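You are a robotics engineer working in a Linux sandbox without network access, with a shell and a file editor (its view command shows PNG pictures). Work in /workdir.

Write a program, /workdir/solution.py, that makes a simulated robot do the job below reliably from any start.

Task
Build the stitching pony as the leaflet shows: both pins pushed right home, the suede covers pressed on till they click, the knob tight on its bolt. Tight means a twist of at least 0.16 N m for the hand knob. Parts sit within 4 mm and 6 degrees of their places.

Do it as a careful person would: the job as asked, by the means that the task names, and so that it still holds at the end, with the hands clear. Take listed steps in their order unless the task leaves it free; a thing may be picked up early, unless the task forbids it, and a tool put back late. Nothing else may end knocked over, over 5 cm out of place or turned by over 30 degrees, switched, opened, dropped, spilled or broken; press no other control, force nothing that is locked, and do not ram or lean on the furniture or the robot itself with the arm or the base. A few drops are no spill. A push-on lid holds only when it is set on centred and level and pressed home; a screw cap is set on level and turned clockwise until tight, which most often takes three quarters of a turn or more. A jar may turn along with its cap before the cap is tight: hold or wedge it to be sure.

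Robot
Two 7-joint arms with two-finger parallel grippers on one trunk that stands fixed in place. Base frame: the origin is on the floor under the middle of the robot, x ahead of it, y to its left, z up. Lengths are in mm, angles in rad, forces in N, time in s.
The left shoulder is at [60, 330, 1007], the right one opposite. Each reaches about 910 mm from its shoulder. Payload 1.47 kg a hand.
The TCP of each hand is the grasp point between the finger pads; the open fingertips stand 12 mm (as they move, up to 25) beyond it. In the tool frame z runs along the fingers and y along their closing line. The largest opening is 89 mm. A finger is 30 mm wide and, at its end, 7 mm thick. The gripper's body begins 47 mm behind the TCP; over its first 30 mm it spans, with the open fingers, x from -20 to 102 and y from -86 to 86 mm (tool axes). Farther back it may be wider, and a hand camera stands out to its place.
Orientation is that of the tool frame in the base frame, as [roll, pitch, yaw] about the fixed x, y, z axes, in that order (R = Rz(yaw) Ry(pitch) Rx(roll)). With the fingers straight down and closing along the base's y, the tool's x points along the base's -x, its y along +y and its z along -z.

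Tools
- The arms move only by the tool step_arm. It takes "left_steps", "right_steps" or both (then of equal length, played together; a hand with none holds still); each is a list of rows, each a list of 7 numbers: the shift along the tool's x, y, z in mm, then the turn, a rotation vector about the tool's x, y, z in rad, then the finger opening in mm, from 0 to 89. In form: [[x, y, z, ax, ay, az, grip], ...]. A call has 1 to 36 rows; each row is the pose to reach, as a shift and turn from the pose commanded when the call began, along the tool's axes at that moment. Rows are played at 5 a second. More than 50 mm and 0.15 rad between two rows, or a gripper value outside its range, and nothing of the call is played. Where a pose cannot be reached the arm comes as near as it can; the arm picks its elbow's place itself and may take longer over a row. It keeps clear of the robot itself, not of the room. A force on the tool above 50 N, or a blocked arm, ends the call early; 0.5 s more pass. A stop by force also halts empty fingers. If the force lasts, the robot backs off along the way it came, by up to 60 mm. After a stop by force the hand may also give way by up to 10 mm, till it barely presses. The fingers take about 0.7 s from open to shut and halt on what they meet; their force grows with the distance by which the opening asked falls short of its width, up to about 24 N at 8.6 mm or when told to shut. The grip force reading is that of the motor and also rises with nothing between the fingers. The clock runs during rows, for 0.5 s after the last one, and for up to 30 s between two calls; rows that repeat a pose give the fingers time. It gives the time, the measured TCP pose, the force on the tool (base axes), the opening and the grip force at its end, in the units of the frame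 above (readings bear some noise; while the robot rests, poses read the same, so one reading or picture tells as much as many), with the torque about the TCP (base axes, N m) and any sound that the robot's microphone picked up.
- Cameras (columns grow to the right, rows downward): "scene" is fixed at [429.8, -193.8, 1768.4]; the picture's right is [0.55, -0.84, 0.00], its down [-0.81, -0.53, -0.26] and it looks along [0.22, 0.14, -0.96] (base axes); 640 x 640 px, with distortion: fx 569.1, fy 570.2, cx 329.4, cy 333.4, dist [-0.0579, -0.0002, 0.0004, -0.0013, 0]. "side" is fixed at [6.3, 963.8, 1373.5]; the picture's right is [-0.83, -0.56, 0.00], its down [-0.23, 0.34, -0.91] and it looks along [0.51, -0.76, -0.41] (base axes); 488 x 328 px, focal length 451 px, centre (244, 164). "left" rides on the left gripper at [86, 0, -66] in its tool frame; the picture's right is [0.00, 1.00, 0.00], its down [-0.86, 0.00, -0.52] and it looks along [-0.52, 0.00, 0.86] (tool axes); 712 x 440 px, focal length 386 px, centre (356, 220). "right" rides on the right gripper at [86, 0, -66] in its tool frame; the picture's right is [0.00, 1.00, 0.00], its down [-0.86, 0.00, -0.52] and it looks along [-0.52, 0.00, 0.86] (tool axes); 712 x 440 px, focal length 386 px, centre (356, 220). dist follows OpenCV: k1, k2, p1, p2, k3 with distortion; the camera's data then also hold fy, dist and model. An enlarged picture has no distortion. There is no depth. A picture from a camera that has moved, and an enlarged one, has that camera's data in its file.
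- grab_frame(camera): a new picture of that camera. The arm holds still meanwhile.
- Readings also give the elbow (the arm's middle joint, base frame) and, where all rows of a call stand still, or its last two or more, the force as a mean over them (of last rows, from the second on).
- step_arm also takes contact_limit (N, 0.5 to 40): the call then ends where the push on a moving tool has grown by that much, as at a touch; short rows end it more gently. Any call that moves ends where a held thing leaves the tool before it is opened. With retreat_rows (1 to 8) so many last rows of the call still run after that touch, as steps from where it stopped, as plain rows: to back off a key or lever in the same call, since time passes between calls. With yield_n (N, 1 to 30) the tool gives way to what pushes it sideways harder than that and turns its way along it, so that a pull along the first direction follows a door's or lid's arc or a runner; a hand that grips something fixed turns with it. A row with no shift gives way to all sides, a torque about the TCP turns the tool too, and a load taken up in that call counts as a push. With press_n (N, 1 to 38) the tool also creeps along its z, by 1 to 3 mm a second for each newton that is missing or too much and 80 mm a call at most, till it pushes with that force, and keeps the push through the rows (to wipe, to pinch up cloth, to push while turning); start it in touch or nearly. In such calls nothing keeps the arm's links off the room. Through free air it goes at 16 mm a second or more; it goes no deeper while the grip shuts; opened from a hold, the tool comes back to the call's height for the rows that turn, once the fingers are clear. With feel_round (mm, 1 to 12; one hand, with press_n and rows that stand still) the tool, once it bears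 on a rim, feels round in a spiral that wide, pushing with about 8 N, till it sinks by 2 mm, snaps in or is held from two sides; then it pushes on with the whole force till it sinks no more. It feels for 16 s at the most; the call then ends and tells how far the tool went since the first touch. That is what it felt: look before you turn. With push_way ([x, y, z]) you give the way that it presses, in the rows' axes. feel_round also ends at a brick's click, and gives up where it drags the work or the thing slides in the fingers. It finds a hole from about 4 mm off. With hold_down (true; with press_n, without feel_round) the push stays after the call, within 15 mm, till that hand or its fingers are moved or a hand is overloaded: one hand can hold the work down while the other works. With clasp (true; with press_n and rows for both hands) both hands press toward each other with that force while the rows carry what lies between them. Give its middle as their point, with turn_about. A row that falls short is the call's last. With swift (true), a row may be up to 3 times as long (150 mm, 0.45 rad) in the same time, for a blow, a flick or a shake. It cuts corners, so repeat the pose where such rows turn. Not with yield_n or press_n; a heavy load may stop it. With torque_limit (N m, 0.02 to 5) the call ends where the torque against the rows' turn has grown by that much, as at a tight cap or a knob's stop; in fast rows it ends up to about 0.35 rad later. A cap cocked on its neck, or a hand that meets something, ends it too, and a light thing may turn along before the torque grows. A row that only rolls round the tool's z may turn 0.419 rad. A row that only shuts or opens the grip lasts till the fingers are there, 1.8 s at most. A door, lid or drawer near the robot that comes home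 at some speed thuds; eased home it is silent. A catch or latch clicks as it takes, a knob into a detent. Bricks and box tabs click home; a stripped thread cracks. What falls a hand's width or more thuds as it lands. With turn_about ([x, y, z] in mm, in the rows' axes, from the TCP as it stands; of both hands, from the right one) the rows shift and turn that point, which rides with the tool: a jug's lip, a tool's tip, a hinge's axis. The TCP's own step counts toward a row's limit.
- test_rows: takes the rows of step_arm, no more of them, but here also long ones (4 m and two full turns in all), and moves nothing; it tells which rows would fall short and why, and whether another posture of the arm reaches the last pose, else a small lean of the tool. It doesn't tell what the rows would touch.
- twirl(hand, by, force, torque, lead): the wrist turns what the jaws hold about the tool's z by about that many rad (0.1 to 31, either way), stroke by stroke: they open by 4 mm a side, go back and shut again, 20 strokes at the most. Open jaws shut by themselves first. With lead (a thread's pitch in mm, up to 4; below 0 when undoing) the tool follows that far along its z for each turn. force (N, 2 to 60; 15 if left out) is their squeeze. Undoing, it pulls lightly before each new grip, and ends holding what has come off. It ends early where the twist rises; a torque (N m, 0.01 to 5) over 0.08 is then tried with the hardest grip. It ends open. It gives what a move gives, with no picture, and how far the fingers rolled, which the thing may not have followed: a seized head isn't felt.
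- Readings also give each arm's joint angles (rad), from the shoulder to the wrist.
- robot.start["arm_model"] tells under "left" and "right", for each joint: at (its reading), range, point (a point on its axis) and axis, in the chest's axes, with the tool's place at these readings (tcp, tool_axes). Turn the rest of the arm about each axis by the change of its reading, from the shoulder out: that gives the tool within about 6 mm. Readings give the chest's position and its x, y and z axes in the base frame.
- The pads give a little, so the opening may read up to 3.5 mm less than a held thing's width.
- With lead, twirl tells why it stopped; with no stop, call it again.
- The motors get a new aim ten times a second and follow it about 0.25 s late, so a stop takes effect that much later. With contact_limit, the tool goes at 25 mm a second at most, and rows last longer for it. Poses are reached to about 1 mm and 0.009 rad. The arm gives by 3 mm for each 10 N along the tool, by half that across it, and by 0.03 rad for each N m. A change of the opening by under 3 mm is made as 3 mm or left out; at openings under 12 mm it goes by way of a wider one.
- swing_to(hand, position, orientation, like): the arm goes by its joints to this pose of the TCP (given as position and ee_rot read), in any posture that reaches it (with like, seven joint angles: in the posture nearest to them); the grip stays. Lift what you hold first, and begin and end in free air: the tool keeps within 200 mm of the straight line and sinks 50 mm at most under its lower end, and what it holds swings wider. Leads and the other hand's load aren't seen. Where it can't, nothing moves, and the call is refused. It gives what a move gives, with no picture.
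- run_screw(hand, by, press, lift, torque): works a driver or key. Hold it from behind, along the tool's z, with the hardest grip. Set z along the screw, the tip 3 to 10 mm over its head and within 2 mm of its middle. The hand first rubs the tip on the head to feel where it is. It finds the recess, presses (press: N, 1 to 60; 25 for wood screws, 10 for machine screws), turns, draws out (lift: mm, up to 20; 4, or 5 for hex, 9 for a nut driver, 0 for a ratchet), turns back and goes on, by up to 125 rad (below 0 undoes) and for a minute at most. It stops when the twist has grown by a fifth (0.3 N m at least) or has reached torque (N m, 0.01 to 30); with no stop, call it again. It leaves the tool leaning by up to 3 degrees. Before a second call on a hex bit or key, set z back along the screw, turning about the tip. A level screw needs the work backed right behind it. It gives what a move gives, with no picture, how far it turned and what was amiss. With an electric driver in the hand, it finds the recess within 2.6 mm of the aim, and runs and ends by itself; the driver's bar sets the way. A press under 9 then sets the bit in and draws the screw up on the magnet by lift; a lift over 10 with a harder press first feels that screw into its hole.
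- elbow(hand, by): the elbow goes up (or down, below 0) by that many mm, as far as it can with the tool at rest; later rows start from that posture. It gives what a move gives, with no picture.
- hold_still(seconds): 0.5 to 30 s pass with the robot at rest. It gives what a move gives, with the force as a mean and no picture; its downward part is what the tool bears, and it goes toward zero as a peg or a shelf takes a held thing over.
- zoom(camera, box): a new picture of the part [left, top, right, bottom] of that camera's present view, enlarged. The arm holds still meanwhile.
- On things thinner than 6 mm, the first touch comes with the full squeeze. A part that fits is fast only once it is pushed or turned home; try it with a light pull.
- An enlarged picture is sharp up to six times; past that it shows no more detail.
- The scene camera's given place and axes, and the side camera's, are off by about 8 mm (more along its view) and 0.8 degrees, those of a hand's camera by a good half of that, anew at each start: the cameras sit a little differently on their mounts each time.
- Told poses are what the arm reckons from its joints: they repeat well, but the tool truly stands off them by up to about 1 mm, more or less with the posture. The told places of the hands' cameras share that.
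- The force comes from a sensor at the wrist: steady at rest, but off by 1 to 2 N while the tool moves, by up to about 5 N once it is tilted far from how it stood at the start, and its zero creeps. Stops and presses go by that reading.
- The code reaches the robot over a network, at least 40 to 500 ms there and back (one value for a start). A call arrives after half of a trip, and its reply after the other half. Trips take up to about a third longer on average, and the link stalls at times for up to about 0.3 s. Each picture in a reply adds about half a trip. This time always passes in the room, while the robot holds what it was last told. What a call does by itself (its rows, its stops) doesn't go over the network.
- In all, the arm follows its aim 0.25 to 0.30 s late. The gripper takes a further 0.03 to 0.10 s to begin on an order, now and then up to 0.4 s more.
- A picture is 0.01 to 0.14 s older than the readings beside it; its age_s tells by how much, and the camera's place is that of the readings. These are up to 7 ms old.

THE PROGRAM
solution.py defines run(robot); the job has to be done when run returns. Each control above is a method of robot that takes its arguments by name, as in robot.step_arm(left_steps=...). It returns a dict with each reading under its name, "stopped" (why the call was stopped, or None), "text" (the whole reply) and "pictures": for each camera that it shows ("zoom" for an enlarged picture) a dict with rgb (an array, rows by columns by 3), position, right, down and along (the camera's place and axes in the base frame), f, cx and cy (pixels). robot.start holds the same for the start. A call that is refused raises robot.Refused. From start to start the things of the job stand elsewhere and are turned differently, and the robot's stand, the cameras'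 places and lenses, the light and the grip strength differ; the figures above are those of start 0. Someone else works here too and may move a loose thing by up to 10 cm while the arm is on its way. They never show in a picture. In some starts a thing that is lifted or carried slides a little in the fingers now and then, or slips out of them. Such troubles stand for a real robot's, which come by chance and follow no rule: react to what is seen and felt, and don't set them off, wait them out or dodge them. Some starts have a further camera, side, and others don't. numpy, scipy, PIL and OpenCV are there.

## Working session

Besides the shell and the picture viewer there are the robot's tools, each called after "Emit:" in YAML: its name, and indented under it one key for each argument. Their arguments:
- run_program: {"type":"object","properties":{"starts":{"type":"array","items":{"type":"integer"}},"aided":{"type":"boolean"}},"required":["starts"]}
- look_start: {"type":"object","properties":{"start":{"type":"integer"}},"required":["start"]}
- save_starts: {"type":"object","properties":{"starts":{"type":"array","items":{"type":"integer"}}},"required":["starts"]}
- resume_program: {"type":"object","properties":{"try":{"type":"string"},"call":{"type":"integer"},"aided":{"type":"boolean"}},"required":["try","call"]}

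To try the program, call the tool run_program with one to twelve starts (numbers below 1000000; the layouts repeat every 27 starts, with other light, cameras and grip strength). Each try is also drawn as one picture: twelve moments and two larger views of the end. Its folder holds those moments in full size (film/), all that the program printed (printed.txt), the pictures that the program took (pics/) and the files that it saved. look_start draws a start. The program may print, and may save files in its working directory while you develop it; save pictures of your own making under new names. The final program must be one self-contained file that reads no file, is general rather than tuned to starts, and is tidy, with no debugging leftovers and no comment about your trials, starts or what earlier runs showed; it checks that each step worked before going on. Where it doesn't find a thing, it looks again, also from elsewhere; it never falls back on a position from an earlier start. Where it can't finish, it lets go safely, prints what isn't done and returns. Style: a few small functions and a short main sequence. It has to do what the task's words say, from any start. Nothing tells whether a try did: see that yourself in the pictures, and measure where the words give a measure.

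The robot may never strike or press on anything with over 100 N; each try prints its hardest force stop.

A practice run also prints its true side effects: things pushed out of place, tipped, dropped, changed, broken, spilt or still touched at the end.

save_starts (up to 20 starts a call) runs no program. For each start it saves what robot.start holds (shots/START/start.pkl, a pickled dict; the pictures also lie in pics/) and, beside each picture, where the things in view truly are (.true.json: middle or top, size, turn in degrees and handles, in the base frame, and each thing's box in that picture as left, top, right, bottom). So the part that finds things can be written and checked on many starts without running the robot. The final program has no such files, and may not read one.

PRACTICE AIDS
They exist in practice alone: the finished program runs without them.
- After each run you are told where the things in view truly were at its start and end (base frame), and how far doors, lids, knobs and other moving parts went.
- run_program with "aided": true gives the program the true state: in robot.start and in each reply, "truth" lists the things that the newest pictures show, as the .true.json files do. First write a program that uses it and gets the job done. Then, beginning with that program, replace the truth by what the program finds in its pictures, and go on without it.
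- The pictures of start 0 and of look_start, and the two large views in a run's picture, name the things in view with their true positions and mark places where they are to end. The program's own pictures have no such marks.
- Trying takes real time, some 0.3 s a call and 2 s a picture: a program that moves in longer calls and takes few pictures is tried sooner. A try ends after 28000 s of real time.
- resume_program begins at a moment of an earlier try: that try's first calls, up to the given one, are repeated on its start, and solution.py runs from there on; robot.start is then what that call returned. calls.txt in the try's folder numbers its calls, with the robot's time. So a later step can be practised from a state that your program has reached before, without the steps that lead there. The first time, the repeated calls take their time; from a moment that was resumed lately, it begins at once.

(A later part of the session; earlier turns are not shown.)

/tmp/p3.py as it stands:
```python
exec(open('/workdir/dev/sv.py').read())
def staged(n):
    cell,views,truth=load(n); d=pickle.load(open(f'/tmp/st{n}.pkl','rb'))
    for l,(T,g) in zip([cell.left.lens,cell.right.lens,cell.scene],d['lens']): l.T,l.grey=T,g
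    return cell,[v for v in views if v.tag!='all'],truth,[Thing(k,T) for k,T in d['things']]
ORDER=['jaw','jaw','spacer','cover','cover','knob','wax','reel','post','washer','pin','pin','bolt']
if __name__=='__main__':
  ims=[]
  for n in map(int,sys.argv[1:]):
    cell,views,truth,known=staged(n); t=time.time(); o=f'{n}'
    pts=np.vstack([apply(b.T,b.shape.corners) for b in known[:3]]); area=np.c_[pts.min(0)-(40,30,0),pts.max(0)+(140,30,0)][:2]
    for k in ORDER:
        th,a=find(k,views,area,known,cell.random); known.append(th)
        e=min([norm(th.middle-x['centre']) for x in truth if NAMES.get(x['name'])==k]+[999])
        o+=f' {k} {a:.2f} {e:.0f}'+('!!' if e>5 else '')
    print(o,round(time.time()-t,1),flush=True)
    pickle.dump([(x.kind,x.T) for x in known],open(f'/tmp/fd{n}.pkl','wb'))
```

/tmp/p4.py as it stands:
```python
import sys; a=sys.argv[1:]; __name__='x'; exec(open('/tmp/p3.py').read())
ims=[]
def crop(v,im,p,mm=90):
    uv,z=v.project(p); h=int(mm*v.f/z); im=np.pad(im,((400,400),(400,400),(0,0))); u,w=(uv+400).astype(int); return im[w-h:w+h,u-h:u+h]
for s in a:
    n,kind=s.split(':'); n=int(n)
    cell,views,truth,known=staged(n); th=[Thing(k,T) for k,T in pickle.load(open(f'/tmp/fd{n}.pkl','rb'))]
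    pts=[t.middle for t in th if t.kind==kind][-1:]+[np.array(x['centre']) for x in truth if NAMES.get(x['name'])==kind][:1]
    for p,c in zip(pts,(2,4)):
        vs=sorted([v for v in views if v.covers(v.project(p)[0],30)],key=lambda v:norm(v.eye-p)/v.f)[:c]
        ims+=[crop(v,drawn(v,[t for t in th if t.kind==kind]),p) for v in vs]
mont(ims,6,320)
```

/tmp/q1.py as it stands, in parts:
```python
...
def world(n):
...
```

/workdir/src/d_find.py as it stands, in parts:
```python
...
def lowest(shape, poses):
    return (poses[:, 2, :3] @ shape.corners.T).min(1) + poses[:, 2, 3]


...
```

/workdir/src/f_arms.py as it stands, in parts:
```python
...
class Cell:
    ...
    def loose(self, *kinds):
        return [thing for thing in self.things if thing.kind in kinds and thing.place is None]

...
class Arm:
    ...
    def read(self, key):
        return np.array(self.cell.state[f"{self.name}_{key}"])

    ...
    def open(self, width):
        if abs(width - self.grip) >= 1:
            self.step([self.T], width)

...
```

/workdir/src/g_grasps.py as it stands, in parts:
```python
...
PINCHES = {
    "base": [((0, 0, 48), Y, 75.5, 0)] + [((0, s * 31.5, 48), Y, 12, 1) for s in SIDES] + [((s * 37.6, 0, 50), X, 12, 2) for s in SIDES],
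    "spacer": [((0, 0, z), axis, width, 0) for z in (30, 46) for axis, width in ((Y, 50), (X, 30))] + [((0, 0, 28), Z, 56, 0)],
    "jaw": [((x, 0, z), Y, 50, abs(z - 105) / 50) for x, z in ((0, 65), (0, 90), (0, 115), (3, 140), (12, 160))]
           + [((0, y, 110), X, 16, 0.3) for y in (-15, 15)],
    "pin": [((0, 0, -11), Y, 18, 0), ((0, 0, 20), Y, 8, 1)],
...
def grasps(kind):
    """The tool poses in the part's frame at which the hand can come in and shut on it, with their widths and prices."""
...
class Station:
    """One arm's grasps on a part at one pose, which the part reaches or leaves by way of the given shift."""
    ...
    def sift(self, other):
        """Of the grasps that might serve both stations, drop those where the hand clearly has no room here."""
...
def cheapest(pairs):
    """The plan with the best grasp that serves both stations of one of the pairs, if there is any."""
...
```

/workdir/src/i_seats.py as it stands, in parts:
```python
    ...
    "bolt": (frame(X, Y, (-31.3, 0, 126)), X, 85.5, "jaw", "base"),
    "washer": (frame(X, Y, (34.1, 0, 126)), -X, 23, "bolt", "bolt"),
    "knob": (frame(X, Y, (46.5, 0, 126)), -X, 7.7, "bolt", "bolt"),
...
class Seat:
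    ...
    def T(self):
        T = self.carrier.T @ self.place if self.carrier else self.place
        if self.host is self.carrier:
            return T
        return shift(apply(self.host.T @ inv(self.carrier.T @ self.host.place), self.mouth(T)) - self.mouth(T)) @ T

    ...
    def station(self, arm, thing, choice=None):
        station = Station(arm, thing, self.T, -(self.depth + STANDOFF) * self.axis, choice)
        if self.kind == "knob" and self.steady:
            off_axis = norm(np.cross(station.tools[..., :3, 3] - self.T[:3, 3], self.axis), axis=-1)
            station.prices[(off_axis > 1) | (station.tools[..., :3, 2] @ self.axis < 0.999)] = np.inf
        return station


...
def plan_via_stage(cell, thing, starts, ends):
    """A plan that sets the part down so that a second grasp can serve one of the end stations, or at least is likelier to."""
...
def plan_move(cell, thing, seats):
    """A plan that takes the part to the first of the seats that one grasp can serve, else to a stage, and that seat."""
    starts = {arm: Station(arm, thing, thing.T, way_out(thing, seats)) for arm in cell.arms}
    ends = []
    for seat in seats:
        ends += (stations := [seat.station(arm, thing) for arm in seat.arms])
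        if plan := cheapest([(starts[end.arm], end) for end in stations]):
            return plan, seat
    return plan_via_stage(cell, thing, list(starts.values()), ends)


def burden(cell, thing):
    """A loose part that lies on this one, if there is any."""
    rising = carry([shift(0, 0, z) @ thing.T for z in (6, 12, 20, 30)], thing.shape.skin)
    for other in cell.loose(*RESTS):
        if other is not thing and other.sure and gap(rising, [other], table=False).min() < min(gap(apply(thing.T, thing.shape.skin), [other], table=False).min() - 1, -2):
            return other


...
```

```bash
cd /workdir && python3 - <<'E'
s=open('src/i_seats.py').read()
s=s.replace('(34.1, 0, 126)), -X, 23,','(36.9, 0, 126)), -X, 20.1,')
s=s.replace('''    ends = []
    for seat in seats:
        ends += (stations := [seat.station(arm, thing) for arm in seat.arms])
        if plan := cheapest([(starts[end.arm], end) for end in stations]):
            return plan, seat
    return plan_via_stage(cell, thing, list(starts.values()), ends)
''','''    ends = [[seat.station(arm, thing) for arm in seat.arms] for seat in seats]
    for seat, stations in zip(seats, ends):
        if plan := cheapest([(starts[end.arm], end) for end in stations]):
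            return plan, seat
    return plan_via_stage(cell, thing, list(starts.values()), ends[0])
''')
open('src/i_seats.py','w').write(s)
E
cat > /tmp/q2.py <<'E'
import sys; sys.argv=sys.argv[:1]; exec(open('/tmp/q1.py').read())
for n,kind in ((14,'jaw'),(7,'bolt'),(12,'bolt')):
    cell=world(n)
    if kind=='bolt': cell.things=[t for t in cell.things if t.kind not in('jaw','cover','pin')]
    for thing in cell.loose(kind):
        print(n,kind,thing.middle,thing.T[2,:3],lowest(thing.shape,thing.T[None]),burden(cell,thing))
        for arm in cell.arms:
            s=Station(arm,thing,thing.T,60*Z); a=(s.prices<np.inf).sum(); s.sift(s); b=(s.prices<np.inf).sum(); p=cheapest([(s,s)])
            print(arm.name,a,b,p and p.price)
for k in PINCHES: 
    t=time.time(); print(k,len(grasps(k)[0]),round(time.time()-t,1))
E
python3 /tmp/q2.py; python3 /tmp/p4.py 14:jaw 7:bolt 12:bolt
```

```text
14 jaw [723.85 168.13 845.09] [-0.01  0.    1.  ] [750.] None
left 1074 1000 2.10684046953115
right 378 356 2.669788602137157
14 jaw [660.82 246.75 763.78] [ 0.99  0.   -0.12] [742.58] None
left 946 28 None
right 103 0 None
7 bolt [477.55 167.32 750.08] [ 0.89 -0.45  0.11] [733.86] None
left 3680 54 None
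right 2438 48 None
12 bolt [537.84 149.2  759.  ] [ 0.61 -0.78  0.12] [742.33] None
left 4466 350 7.82428219247816
right 2592 204 5.597153048661042
base 630 1.1
spacer 3600 0.9
jaw 2848 0.0
pin 1052 0.6
cover 2160 0.6
bolt 5508 0.0
washer 1440 0.4
knob 1440 0.8
post 1422 0.5
wax 720 0.2
reel 1440 0.5Traceback (most recent call last):
  File "/tmp/p4.py", line 7, in <module>
    cell,views,truth,known=staged(n); th=[Thing(k,T) for k,T in pickle.load(open(f'/tmp/fd{n}.pkl','rb'))]
                           ~~~~~~^^^
  File "<string>", line 3, in staged
  File "<string>", line 5, in load
  File "solution", line 820, in __init__
KeyError: 'pictures'
```

View /tmp/m.png

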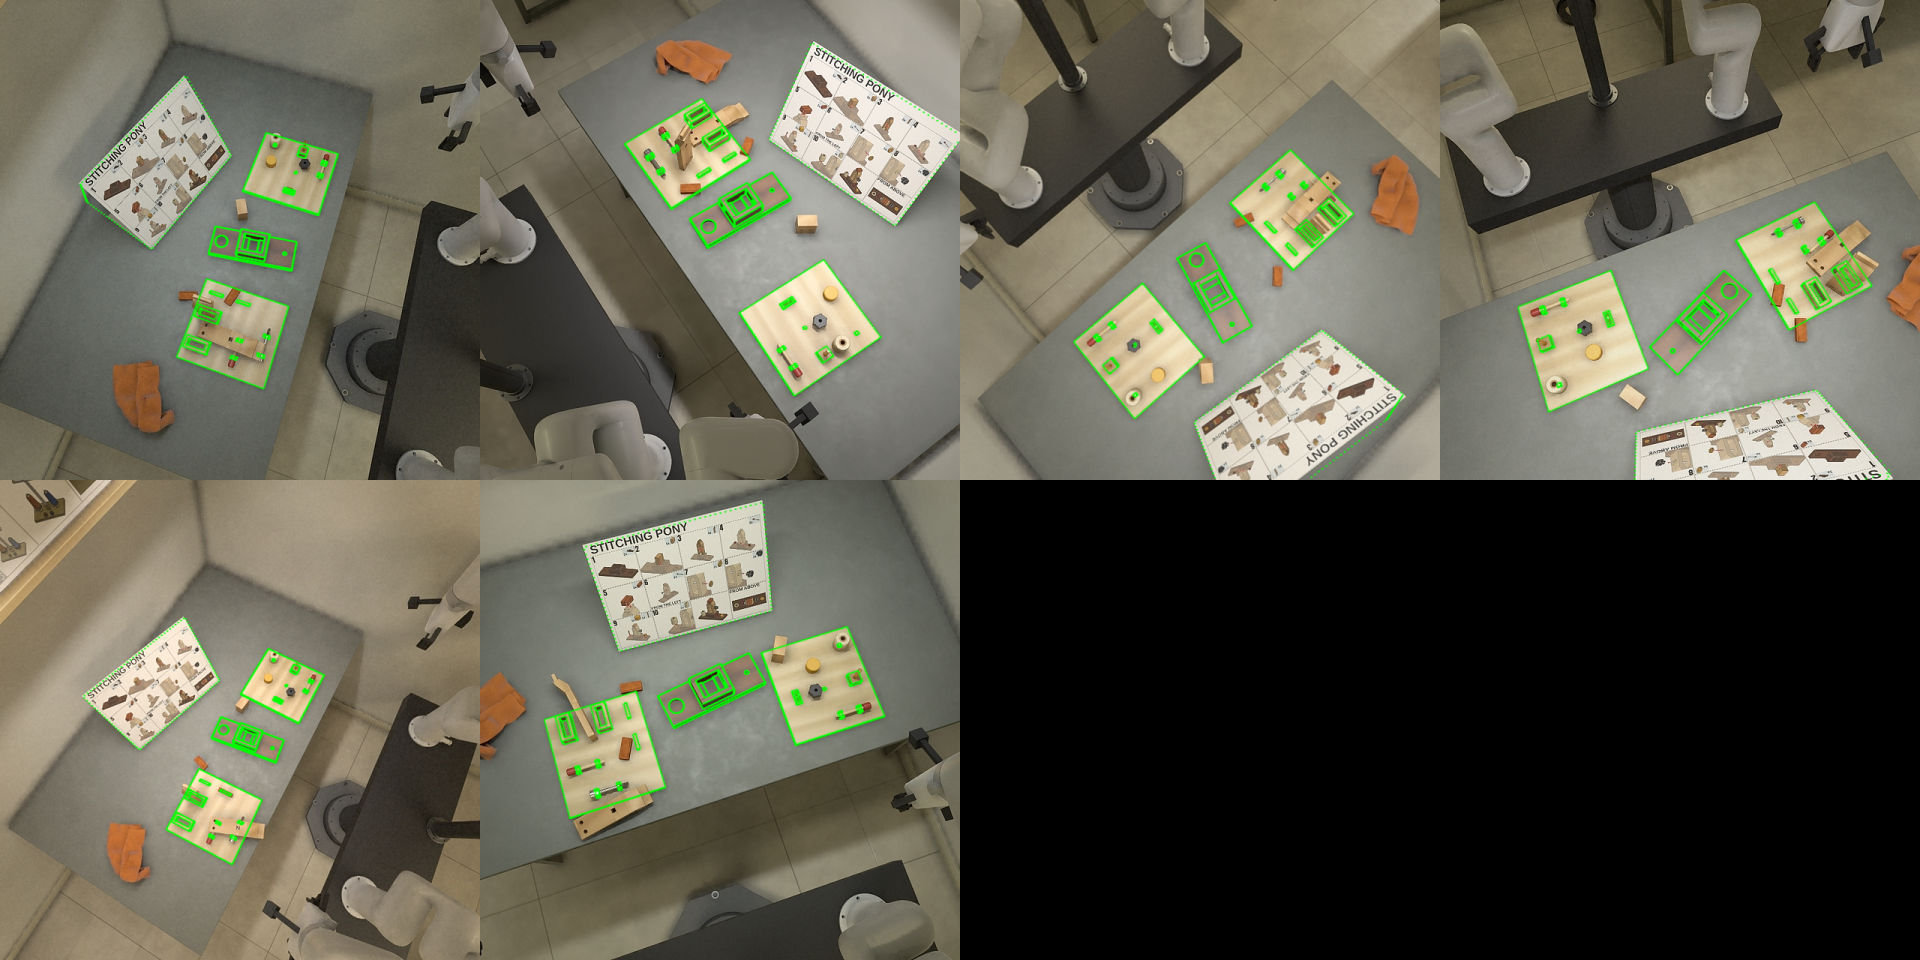

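```bash
cd /workdir; ls -la src dev; wc -l src/*.py
```

```text
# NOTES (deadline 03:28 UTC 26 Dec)
Leaflet order: 1 base; 2 spacer into socket middle (holes low, along base axis); 3 two jaws (bent inward); 4 two pins from opposite ends;
5 two covers; 6 bolt from the post-hole end ("left"); 7 washer; 8 knob (hub first); 9 wax into recess + post into small hole; 10 reel on post.
Layouts (27): base any yaw; jaws standing/leaning/lying on things; covers lying; spacer sometimes lying; pins sometimes off cradle.
shots/0..19,27,28 saved (layouts 20..26 kept unseen so far). Table z=740, boards' top 749.
Table axis-aligned, 1350x800; right wall y = (mid between boards) - 675 +-15 (worst -620); leaflet = A-frame 420 wide, foot x 750-920, yaw +-15.
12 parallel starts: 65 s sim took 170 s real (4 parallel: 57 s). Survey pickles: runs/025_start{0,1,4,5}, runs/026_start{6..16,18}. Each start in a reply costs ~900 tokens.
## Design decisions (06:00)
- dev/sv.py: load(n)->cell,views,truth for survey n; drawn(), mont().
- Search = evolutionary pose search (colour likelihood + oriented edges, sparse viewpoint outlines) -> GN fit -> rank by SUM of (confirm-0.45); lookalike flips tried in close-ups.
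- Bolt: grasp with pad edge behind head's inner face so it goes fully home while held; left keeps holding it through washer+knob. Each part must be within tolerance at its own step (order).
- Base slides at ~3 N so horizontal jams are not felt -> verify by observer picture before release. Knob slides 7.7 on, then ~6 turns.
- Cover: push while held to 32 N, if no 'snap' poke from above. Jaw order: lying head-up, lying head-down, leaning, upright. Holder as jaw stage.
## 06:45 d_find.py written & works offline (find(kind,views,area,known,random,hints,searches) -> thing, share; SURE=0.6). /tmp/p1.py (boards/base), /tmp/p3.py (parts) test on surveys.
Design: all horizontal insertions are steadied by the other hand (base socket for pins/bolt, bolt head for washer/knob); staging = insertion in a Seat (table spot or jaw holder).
dev:
total 72
drwxr-xr-x 4 agent agent 4096 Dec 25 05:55 .
drwxr-xr-x 8 agent agent 4096 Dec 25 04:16 ..
drwxr-xr-x 2 agent agent 4096 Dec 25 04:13 __pycache__
-rw-r--r-- 1 agent agent  334 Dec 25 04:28 build.py
drwxr-xr-x 2 agent agent 4096 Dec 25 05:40 ck
-rw-r--r-- 1 agent agent 4997 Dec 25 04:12 core0.py
-rw-r--r-- 1 agent agent 6427 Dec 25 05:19 exp.py
-rw-r--r-- 1 agent agent 2899 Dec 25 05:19 fake.py
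-rw-r--r-- 1 agent agent 7331 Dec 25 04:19 fit0.py
-rw-r--r-- 1 agent agent  272 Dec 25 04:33 lab.py
-rw-r--r-- 1 agent agent  490 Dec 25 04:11 mont.py
-rw-r--r-- 1 agent agent 1721 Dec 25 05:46 s1.py
-rw-r--r-- 1 agent agent  609 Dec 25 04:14 show.py
-rw-r--r-- 1 agent agent 1723 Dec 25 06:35 sv.py
-rw-r--r-- 1 agent agent  863 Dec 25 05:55 truth.py

src:
total 100
drwxr-xr-x 2 agent agent  4096 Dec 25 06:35 .
drwxr-xr-x 8 agent agent  4096 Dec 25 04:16 ..
-rw-r--r-- 1 agent agent  8743 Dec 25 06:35 a_geometry.py
-rw-r--r-- 1 agent agent  5345 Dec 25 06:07 b_parts.py
-rw-r--r-- 1 agent agent  7826 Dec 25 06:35 c_vision.py
-rw-r--r-- 1 agent agent 12348 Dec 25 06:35 d_find.py
-rw-r--r-- 1 agent agent  4655 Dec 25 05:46 e_kinematics.py
-rw-r--r-- 1 agent agent 11466 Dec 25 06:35 f_arms.py
-rw-r--r-- 1 agent agent  6052 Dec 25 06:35 g_grasps.py
-rw-r--r-- 1 agent agent  5645 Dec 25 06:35 h_look.py
-rw-r--r-- 1 agent agent  9397 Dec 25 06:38 i_seats.py
  238 src/a_geometry.py
  106 src/b_parts.py
  156 src/c_vision.py
  220 src/d_find.py
   84 src/e_kinematics.py
  229 src/f_arms.py
  115 src/g_grasps.py
  122 src/h_look.py
  178 src/i_seats.py
 1448 total
```

```bash
cd /workdir; cat src/a_geometry.py src/b_parts.py
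```

```text
import collections
import contextlib
import functools
import itertools

import cv2
import numpy as np
from scipy.linalg import block_diag
from scipy.sparse.csgraph import dijkstra
from scipy.spatial import ConvexHull
from scipy.spatial.distance import cdist
from scipy.spatial.transform import Rotation

# ---------------------------------------------------------------- geometry

X, Y, Z = np.eye(3)
rad = np.radians
norm = np.linalg.norm


def unit(v):
    v = np.asarray(v, float)
    return v / np.maximum(norm(v, axis=-1, keepdims=True), 1e-12)


def pose(R=np.eye(3), p=(0, 0, 0)):
    T = np.eye(4)
    T[:3, :3], T[:3, 3] = R, p
    return T


def shift(*p):
    return pose(p=np.ravel(p))


def turn(vector, about=(0, 0, 0)):
    R = Rotation.from_rotvec(vector).as_matrix()
    return pose(R, about - R @ about)


def inv(T):
    return pose(T[:3, :3].T, -T[:3, :3].T @ T[:3, 3])


def apply(T, points):
    return np.asarray(points) @ T[:3, :3].T + T[:3, 3]


def rotvec(T):
    return Rotation.from_matrix(T[:3, :3]).as_rotvec()


def frame(z, x, p=(0, 0, 0)):
    """The pose at p with this z axis and its x axis as near to x as can be."""
    z = unit(z)
    y = unit(np.cross(z, np.asarray(x) + [1e-7, 2e-7, 3e-7]))
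    return pose(np.c_[np.cross(y, z), y, z], p)


def blend(A, B, share):
    D = inv(A) @ B
    return A @ pose(turn(rotvec(D) * share)[:3, :3], D[:3, 3] * share)


def box(xs, ys, zs):
    return np.array(list(itertools.product(xs, ys, zs)), float)


def ring(radius, z, sides=24):
    a = np.arange(sides) * 2 * np.pi / sides
    return np.c_[radius * np.cos(a), radius * np.sin(a), np.full(sides, z)]


def lathe(*profile):
    return np.vstack([ring(radius, z) for radius, z in profile])


def prism(profile, half):
    return np.array([(x, y, z) for x, z in profile for y in (-half, half)], float)


def mark(loop, normal, at):
    """The outline of a hole in the face with this normal."""
    return apply(frame(normal, Y, at), loop), np.asarray(normal, float)


def oblong(a, b):
    return np.array([(-a, -b, 0), (a, -b, 0), (a, b, 0), (-a, b, 0)], float)


class Shape:
    """A union of convex solids, with marks (outlines of holes) on their faces."""

    def __init__(self, solids, marks=(), step=3.0):
        self.hulls = [ConvexHull(s) for s in solids]
        self.planes = [np.unique(h.equations.round(5), axis=0) for h in self.hulls]
        self.corners = np.vstack(solids)
        self.low, self.high = self.corners.min(0), self.corners.max(0)
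        self.middle, self.radius = (self.low + self.high) / 2, norm(self.high - self.low) / 2
        self.marks, self.step = marks, step

    def edges(self):
        """Rows of point, tangent, the normals on both sides, and whether the edge is sharp."""
        lines = [line for hull in self.hulls for line in self._hull_lines(hull)]
        edges = self._real(self._sample(lines, self.step))
        lines = [(a, b, n, n, 1) for loop, n in self.marks for a, b in zip(loop, np.roll(loop, 1, 0))]
        return np.vstack([edges, self._sample(lines, self.step)]) if lines else edges

    def skin(self):
        """Points spread over the surface."""
        step = max(self.step, 4.0)
        skin = np.vstack([h.points[h.vertices] for h in self.hulls] + [self._skin(h, step) for h in self.hulls])
        skin = skin[self.distance(skin) > -0.3]
        return skin[np.sort(np.unique((skin / step).round(), axis=0, return_index=True)[1])]

    @functools.cache
    def spread(self, step):
        """Points on the surface, about this far apart."""
        return self.skin[np.unique((self.skin / step).round(), axis=0, return_index=True)[1]]

    @staticmethod
    def _hull_lines(hull):
        for i, others in enumerate(hull.neighbors):
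            for k, j in enumerate(others):
                n, m = hull.equations[i, :3], hull.equations[j, :3]
                if j > i and n @ m < 0.9999:
                    yield (*hull.points[np.delete(hull.simplices[i], k)], n, m, n @ m < 0.9)

    @staticmethod
    def _sample(lines, step):
        rows = []
        for a, b, n, m, sharp in lines:
            count = max(1, round(norm(b - a) / step))
            rows += [np.r_[a + (b - a) * (k + 0.5) / count, unit(b - a), n, m, sharp] for k in range(count)]
        return np.array(rows)

    def _real(self, edges):
        """Leave out the seams where two solids meet flush."""
        p, n, m = edges[:, :3], edges[:, 6:9], edges[:, 9:12]
        cos = (n * m).sum(1, keepdims=True)
        shut_n = self.distance(p + 0.1 * n - 0.3 * unit(m - cos * n)) < 0
        shut_m = self.distance(p + 0.1 * m - 0.3 * unit(n - cos * m)) < 0
        hollow = self.distance(p + 0.3 * unit(n + m)) < 0
        return edges[~(shut_n | shut_m) | (hollow & (shut_n != shut_m))]

    @staticmethod
    def _skin(hull, step):
        points = []
        for a, b, c in hull.points[hull.simplices]:
            n = int(max(norm(b - a), norm(c - a), norm(c - b)) / step) + 1
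            u, v = np.triu_indices(n + 1)
            points.append(a + np.outer(u / n, b - a) + np.outer(1 - v / n, c - a))
        return np.vstack(points)

    def distance(self, points):
        """A lower bound on the distance from the shape, below zero inside it."""
        return np.min([(planes[:, :3] @ points.T + planes[:, 3:]).max(0) for planes in self.planes], axis=0)

    def hides(self, points, eye, margin=-0.25):
        """Whether the shape, grown by the margin, lies between each point and the eye."""
        hidden = np.zeros(len(points), bool)
        for planes in self.planes:
            a = planes[:, :3] @ points.T + planes[:, 3:] - margin
            b = (planes[:, :3] @ eye + planes[:, 3] - margin)[:, None]
            t = a / np.where(np.abs(a - b) < 1e-9, 1e-9, a - b)
            enter = np.where((a > 0) & (b <= 0), t, 0).max(0)
            leave = np.where((a <= 0) & (b > 0), t, 1).min(0)
            hidden |= (enter < leave) & ~((a > 0) & (b > 0)).any(0)
        return hidden

    def outline(self, eye):
        """The edge samples that show from the eye."""
        e = self.edges
        sight = unit(eye - e[:, :3])
        a, b = (sight * e[:, 6:9]).sum(1), (sight * e[:, 9:12]).sum(1)
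        e = e[((a > 0) != (b > 0)) | ((e[:, 12] > 0) & (np.minimum(a, b) > 0.12))]
        return e[~self.hides(e[:, :3], eye)]


class Balls:
    """A union of spheres, to stand for an arm."""

    def __init__(self, centres, radii):
        self.centres, self.radii = centres, radii
        self.low, self.high = (centres - radii[:, None]).min(0), (centres + radii[:, None]).max(0)
        self.middle, self.radius = (self.low + self.high) / 2, norm(self.high - self.low) / 2

    def distance(self, points):
        return (cdist(self.centres, points) - self.radii[:, None]).min(0)

    def hides(self, points, eye, margin=0.0):
        sight, offset = points - eye, self.centres - eye
        along = offset @ unit(sight).T
        aside = (offset**2).sum(1)[:, None] - along**2
        return ((aside < (self.radii[:, None] + margin) ** 2) & (along > 0) & (along < norm(sight, axis=1))).any(0)


class Thing:
    """A shape at a pose. A part that is built in has its place on the base; one that went missing isn't sure."""

    def __init__(self, kind, T, shape=None):
        self.kind, self.T, self.shape = kind, T, shape or SHAPES[kind]
        self.place, self.sure = None, True

    @property
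    def middle(self):
        return apply(self.T, self.shape.middle)

    def at(self, T):
        return Thing(self.kind, T, self.shape)

    def hides(self, points, eye, margin):
        back = inv(self.T)
        return self.shape.hides(apply(back, points), apply(back, eye), margin)


def gap(points, things, cap=30.0, table=True):
    """How far the points are from the things and the table, up to the cap."""
    flat = points.reshape(-1, 3)
    gaps = np.minimum(flat[:, 2] - TABLE if table else np.full(len(flat), cap), cap)
    low, high = flat.min(0), flat.max(0)
    for thing in things:
        shape, middle = thing.shape, thing.middle
        if norm(np.clip(middle, low, high) - middle) < shape.radius + cap:
            local = (flat - thing.T[:3, 3]) @ thing.T[:3, :3]
            inside = np.abs(local - shape.middle) < (shape.high - shape.low) / 2 + cap
            near = np.flatnonzero(inside[:, 0] & inside[:, 1] & inside[:, 2])
            if len(near):
                gaps[near] = np.minimum(gaps[near], shape.distance(local[near]))
    return gaps.reshape(points.shape[:-1])


def carry(poses, points):
    """The points at each of the poses."""
    poses = np.asarray(poses)
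    return points @ np.swapaxes(poses[..., :3, :3], -1, -2) + poses[..., None, :3, 3]


# ---------------------------------------------------------------- the parts and the gripper (mm)

TABLE = 740.0
SIDES = (1, -1)
HALF_TURN = turn(np.pi * Z)


def block(x, y, dx, dy, top, foot=9):
    return box((x - dx / 2, x + dx / 2), (y - dy / 2, y + dy / 2), (foot, top))


def walls(x, y, outer, inner, top, foot=9):
    (a, b), (c, d) = outer, inner
    return [block(x, y + s * (b + d) / 4, a, (b - d) / 2, top, foot) for s in SIDES] + [
        block(x + s * (a + c) / 4, y, (a - c) / 2, d, top, foot) for s in SIDES]


def cradle(x, y, slot, floor):
    return [block(x, y, 8, slot + 8, floor)] + [block(x, y + s * (slot / 2 + 2), 8, 4, floor + 6, floor) for s in SIDES]


def bores(radius, x, y, z):
    return [mark(ring(radius, 0, 12), s * X, (s * x, k * y, z)) for s in SIDES for k in SIDES]


SHAPES = {
    "base": Shape(
        [block(0, 0, 260, 90, 18, 0), *walls(0, 0, (87.1, 75.5), (63.3, 50.7), 57.9, 18)]
        + [block(s * 23.55, 0, 16.2, 50.7, 25.8, 18) for s in SIDES],
        [mark(ring(5.1, 0, 12), Z, (-100, 0, 18)), mark(ring(19, 0), Z, (100, 0, 18))]
        + [mark(ring(5, 0, 12), s * k * X, (s * x, -12 * s, 43)) for s in SIDES for k, x in ((1, 43.55), (-1, 31.65))]),
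    "spacer": Shape([np.r_[block(0, 0, 30, 50, 56, 4), block(0, 0, 28, 48, 0, 0)]], bores(4.8, 15, 12, 25)),
    "jaw": Shape(
        [np.r_[block(0, 0, 16, 50, 130, 4), block(0, 0, 13.4, 47.4, 0, 0)],
         prism([(-8, 130), (8, 130), (22, 164), (22, 170), (6, 170), (-8, 146)], 25),
         np.r_[block(14, 0, 8, 48, 188.5, 170), block(14, 0, 5, 46, 190, 190)]],
        bores(4.8, 8, 12, 17) + [mark(oblong(5.3, 5.3), s * X, (s * 8, 0, 100)) for s in SIDES]),
    "pin": Shape([lathe((8, -20), (9, -19), (9, 0)), lathe((4, 0), (4, 66.5), (1.8, 74))], step=2),
    "cover": Shape([block(0, 0, 14.5, 54.5, 24.4, 0)], [mark(oblong(24.4, 4.5), -Z, (0, 0, 0))], step=2),
    "bolt": Shape([lathe((10, -10), (11, -9), (11, 0)), block(0, 0, 10.1, 10.1, 12, 0),
                   lathe((4, 12), (4, 84.5), (3, 85.5))], step=2),
    "washer": Shape([lathe((13.7, -2.8), (13.7, 2.8))], [mark(ring(4.6, 0), s * Z, s * 2.8 * Z) for s in SIDES], step=2),
    "knob": Shape(
        [lathe((9.5, 0), (9.5, 10)), lathe((15.7, 10), (15.7, 27))]
        + [np.r_[ring(4, 10.1, 16), ring(4, 26.9, 16)] + p for p in ring(14, 0, 6)],
        [mark(ring(4.2, 0), Z, 27 * Z), mark(ring(4.2, 0), -Z, 0 * Z)], step=2),
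    "post": Shape([lathe((4.2, 0), (5, 0.8), (5, 69.2), (4.2, 70))], step=2),
    "wax": Shape([lathe((17.5, 0), (17.9, 1), (17.9, 24), (16, 26))], step=2),
    "reel": Shape([lathe((16.8, 0), (18.5, 2.7), (18.5, 43.3), (16.8, 46))],
                  [mark(ring(r, 0), s * Z, (23 + 23 * s) * Z) for r in (5.4, 9.2) for s in SIDES], step=2),
    "jaw board": Shape(
        [block(0, 0, 240, 260, 9, 0), *walls(-70, 85, (34, 68), (18, 52), 37), *walls(20, 85, (34, 68), (18, 52), 37),
         block(85, 85, 7, 40, 19), block(85, 0, 7, 40, 19), *cradle(-70, -25, 9, 20), *cradle(-20, -25, 9, 20),
         *cradle(-40, -95, 12, 19), *cradle(15, -95, 9, 20)], step=5),
    "parts board": Shape(
        [block(0, 0, 240, 260, 9, 0), *walls(-75, -15, (15, 37), (7, 29), 16), block(0, -15, 7, 7, 15),
         block(80, -15, 28, 28, 29), block(80, 85, 8, 8, 15), *cradle(13, -95, 9, 20), *cradle(63, -95, 9, 20)], step=5),
    "board": Shape([block(0, 0, 240, 260, 9, 0)], step=5),
    "leaflet": Shape([prism([(-141, 0), (141, 0), (0, 268)], 210)], step=12),
    "wall": Shape([box((-500, 1500), (-300, 0), (0, 2000))], step=500),
}


def fingertip(width):
    """How far the fingertips stand beyond the TCP: they swing forward as they shut."""
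    return np.sqrt(55**2 - (width / 2 - 9) ** 2) - 30.2


def pads(width):
    """The finger plates and their pads, as the hand's own camera sees them."""
    tip, arc = fingertip(width), np.linspace(0, np.pi / 2, 5)
    solids = []
    for half, end, ys in ((16, tip, (2, 6)), (15, tip - 1, (0, 2))):
        rim = [(s * (half - 5 + 5 * np.cos(a)), end - 5 + 5 * np.sin(a)) for s in SIDES for a in arc]
        rim += [(s * half, tip - 41) for s in SIDES]
        solids += [np.array([(x, s * (width / 2 + y), z) for x, z in rim for y in ys]) for s in SIDES]
    return solids


@functools.cache
def fingers(width):
    tip, y = fingertip(width), width / 2
    solids = pads(width)
    for s in SIDES:
        solids += [box((-8.5, 8.5), (s * (y + 6), s * (y + 11)), (tip - 41, tip - 6)),
                   box((-14, 14), (s * (y + 3), s * (y + 20)), (tip - 56, tip - 37))]
    return Shape(solids)


@functools.cache
def palm(width):
    tip, y = fingertip(width), width / 2
    links = [np.r_[box((-14, 14), (s * (y + 3), s * (y + 34)), (tip - 68, tip - 52)),
                   box((-9, 9), (s * 15, s * (y + 41)), (-97, -78))] for s in SIDES]
    body = np.r_[box((-20, 30), (-40, 40), (-47,)), box((-26, 32), (-52, 52), (-80,)), ring(41, -150, 12)]
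    camera = prism([(73, -72), (96, -59), (109, -84), (85, -100)], 15)
    strut = prism([(33, -115), (33, -128), (86, -94), (80, -85)], 6)
    wrist = np.r_[ring(41, -150, 12), ring(41, -200, 12)]
    return Shape([*links, body, camera, strut, wrist, box((-57, -28), (-18, 18), (-122, -78))], step=10)


@functools.cache
def hand_points(width, step):
    return np.r_[fingers(width).spread(step), palm(width).spread(1.6 * step + 4)]
```

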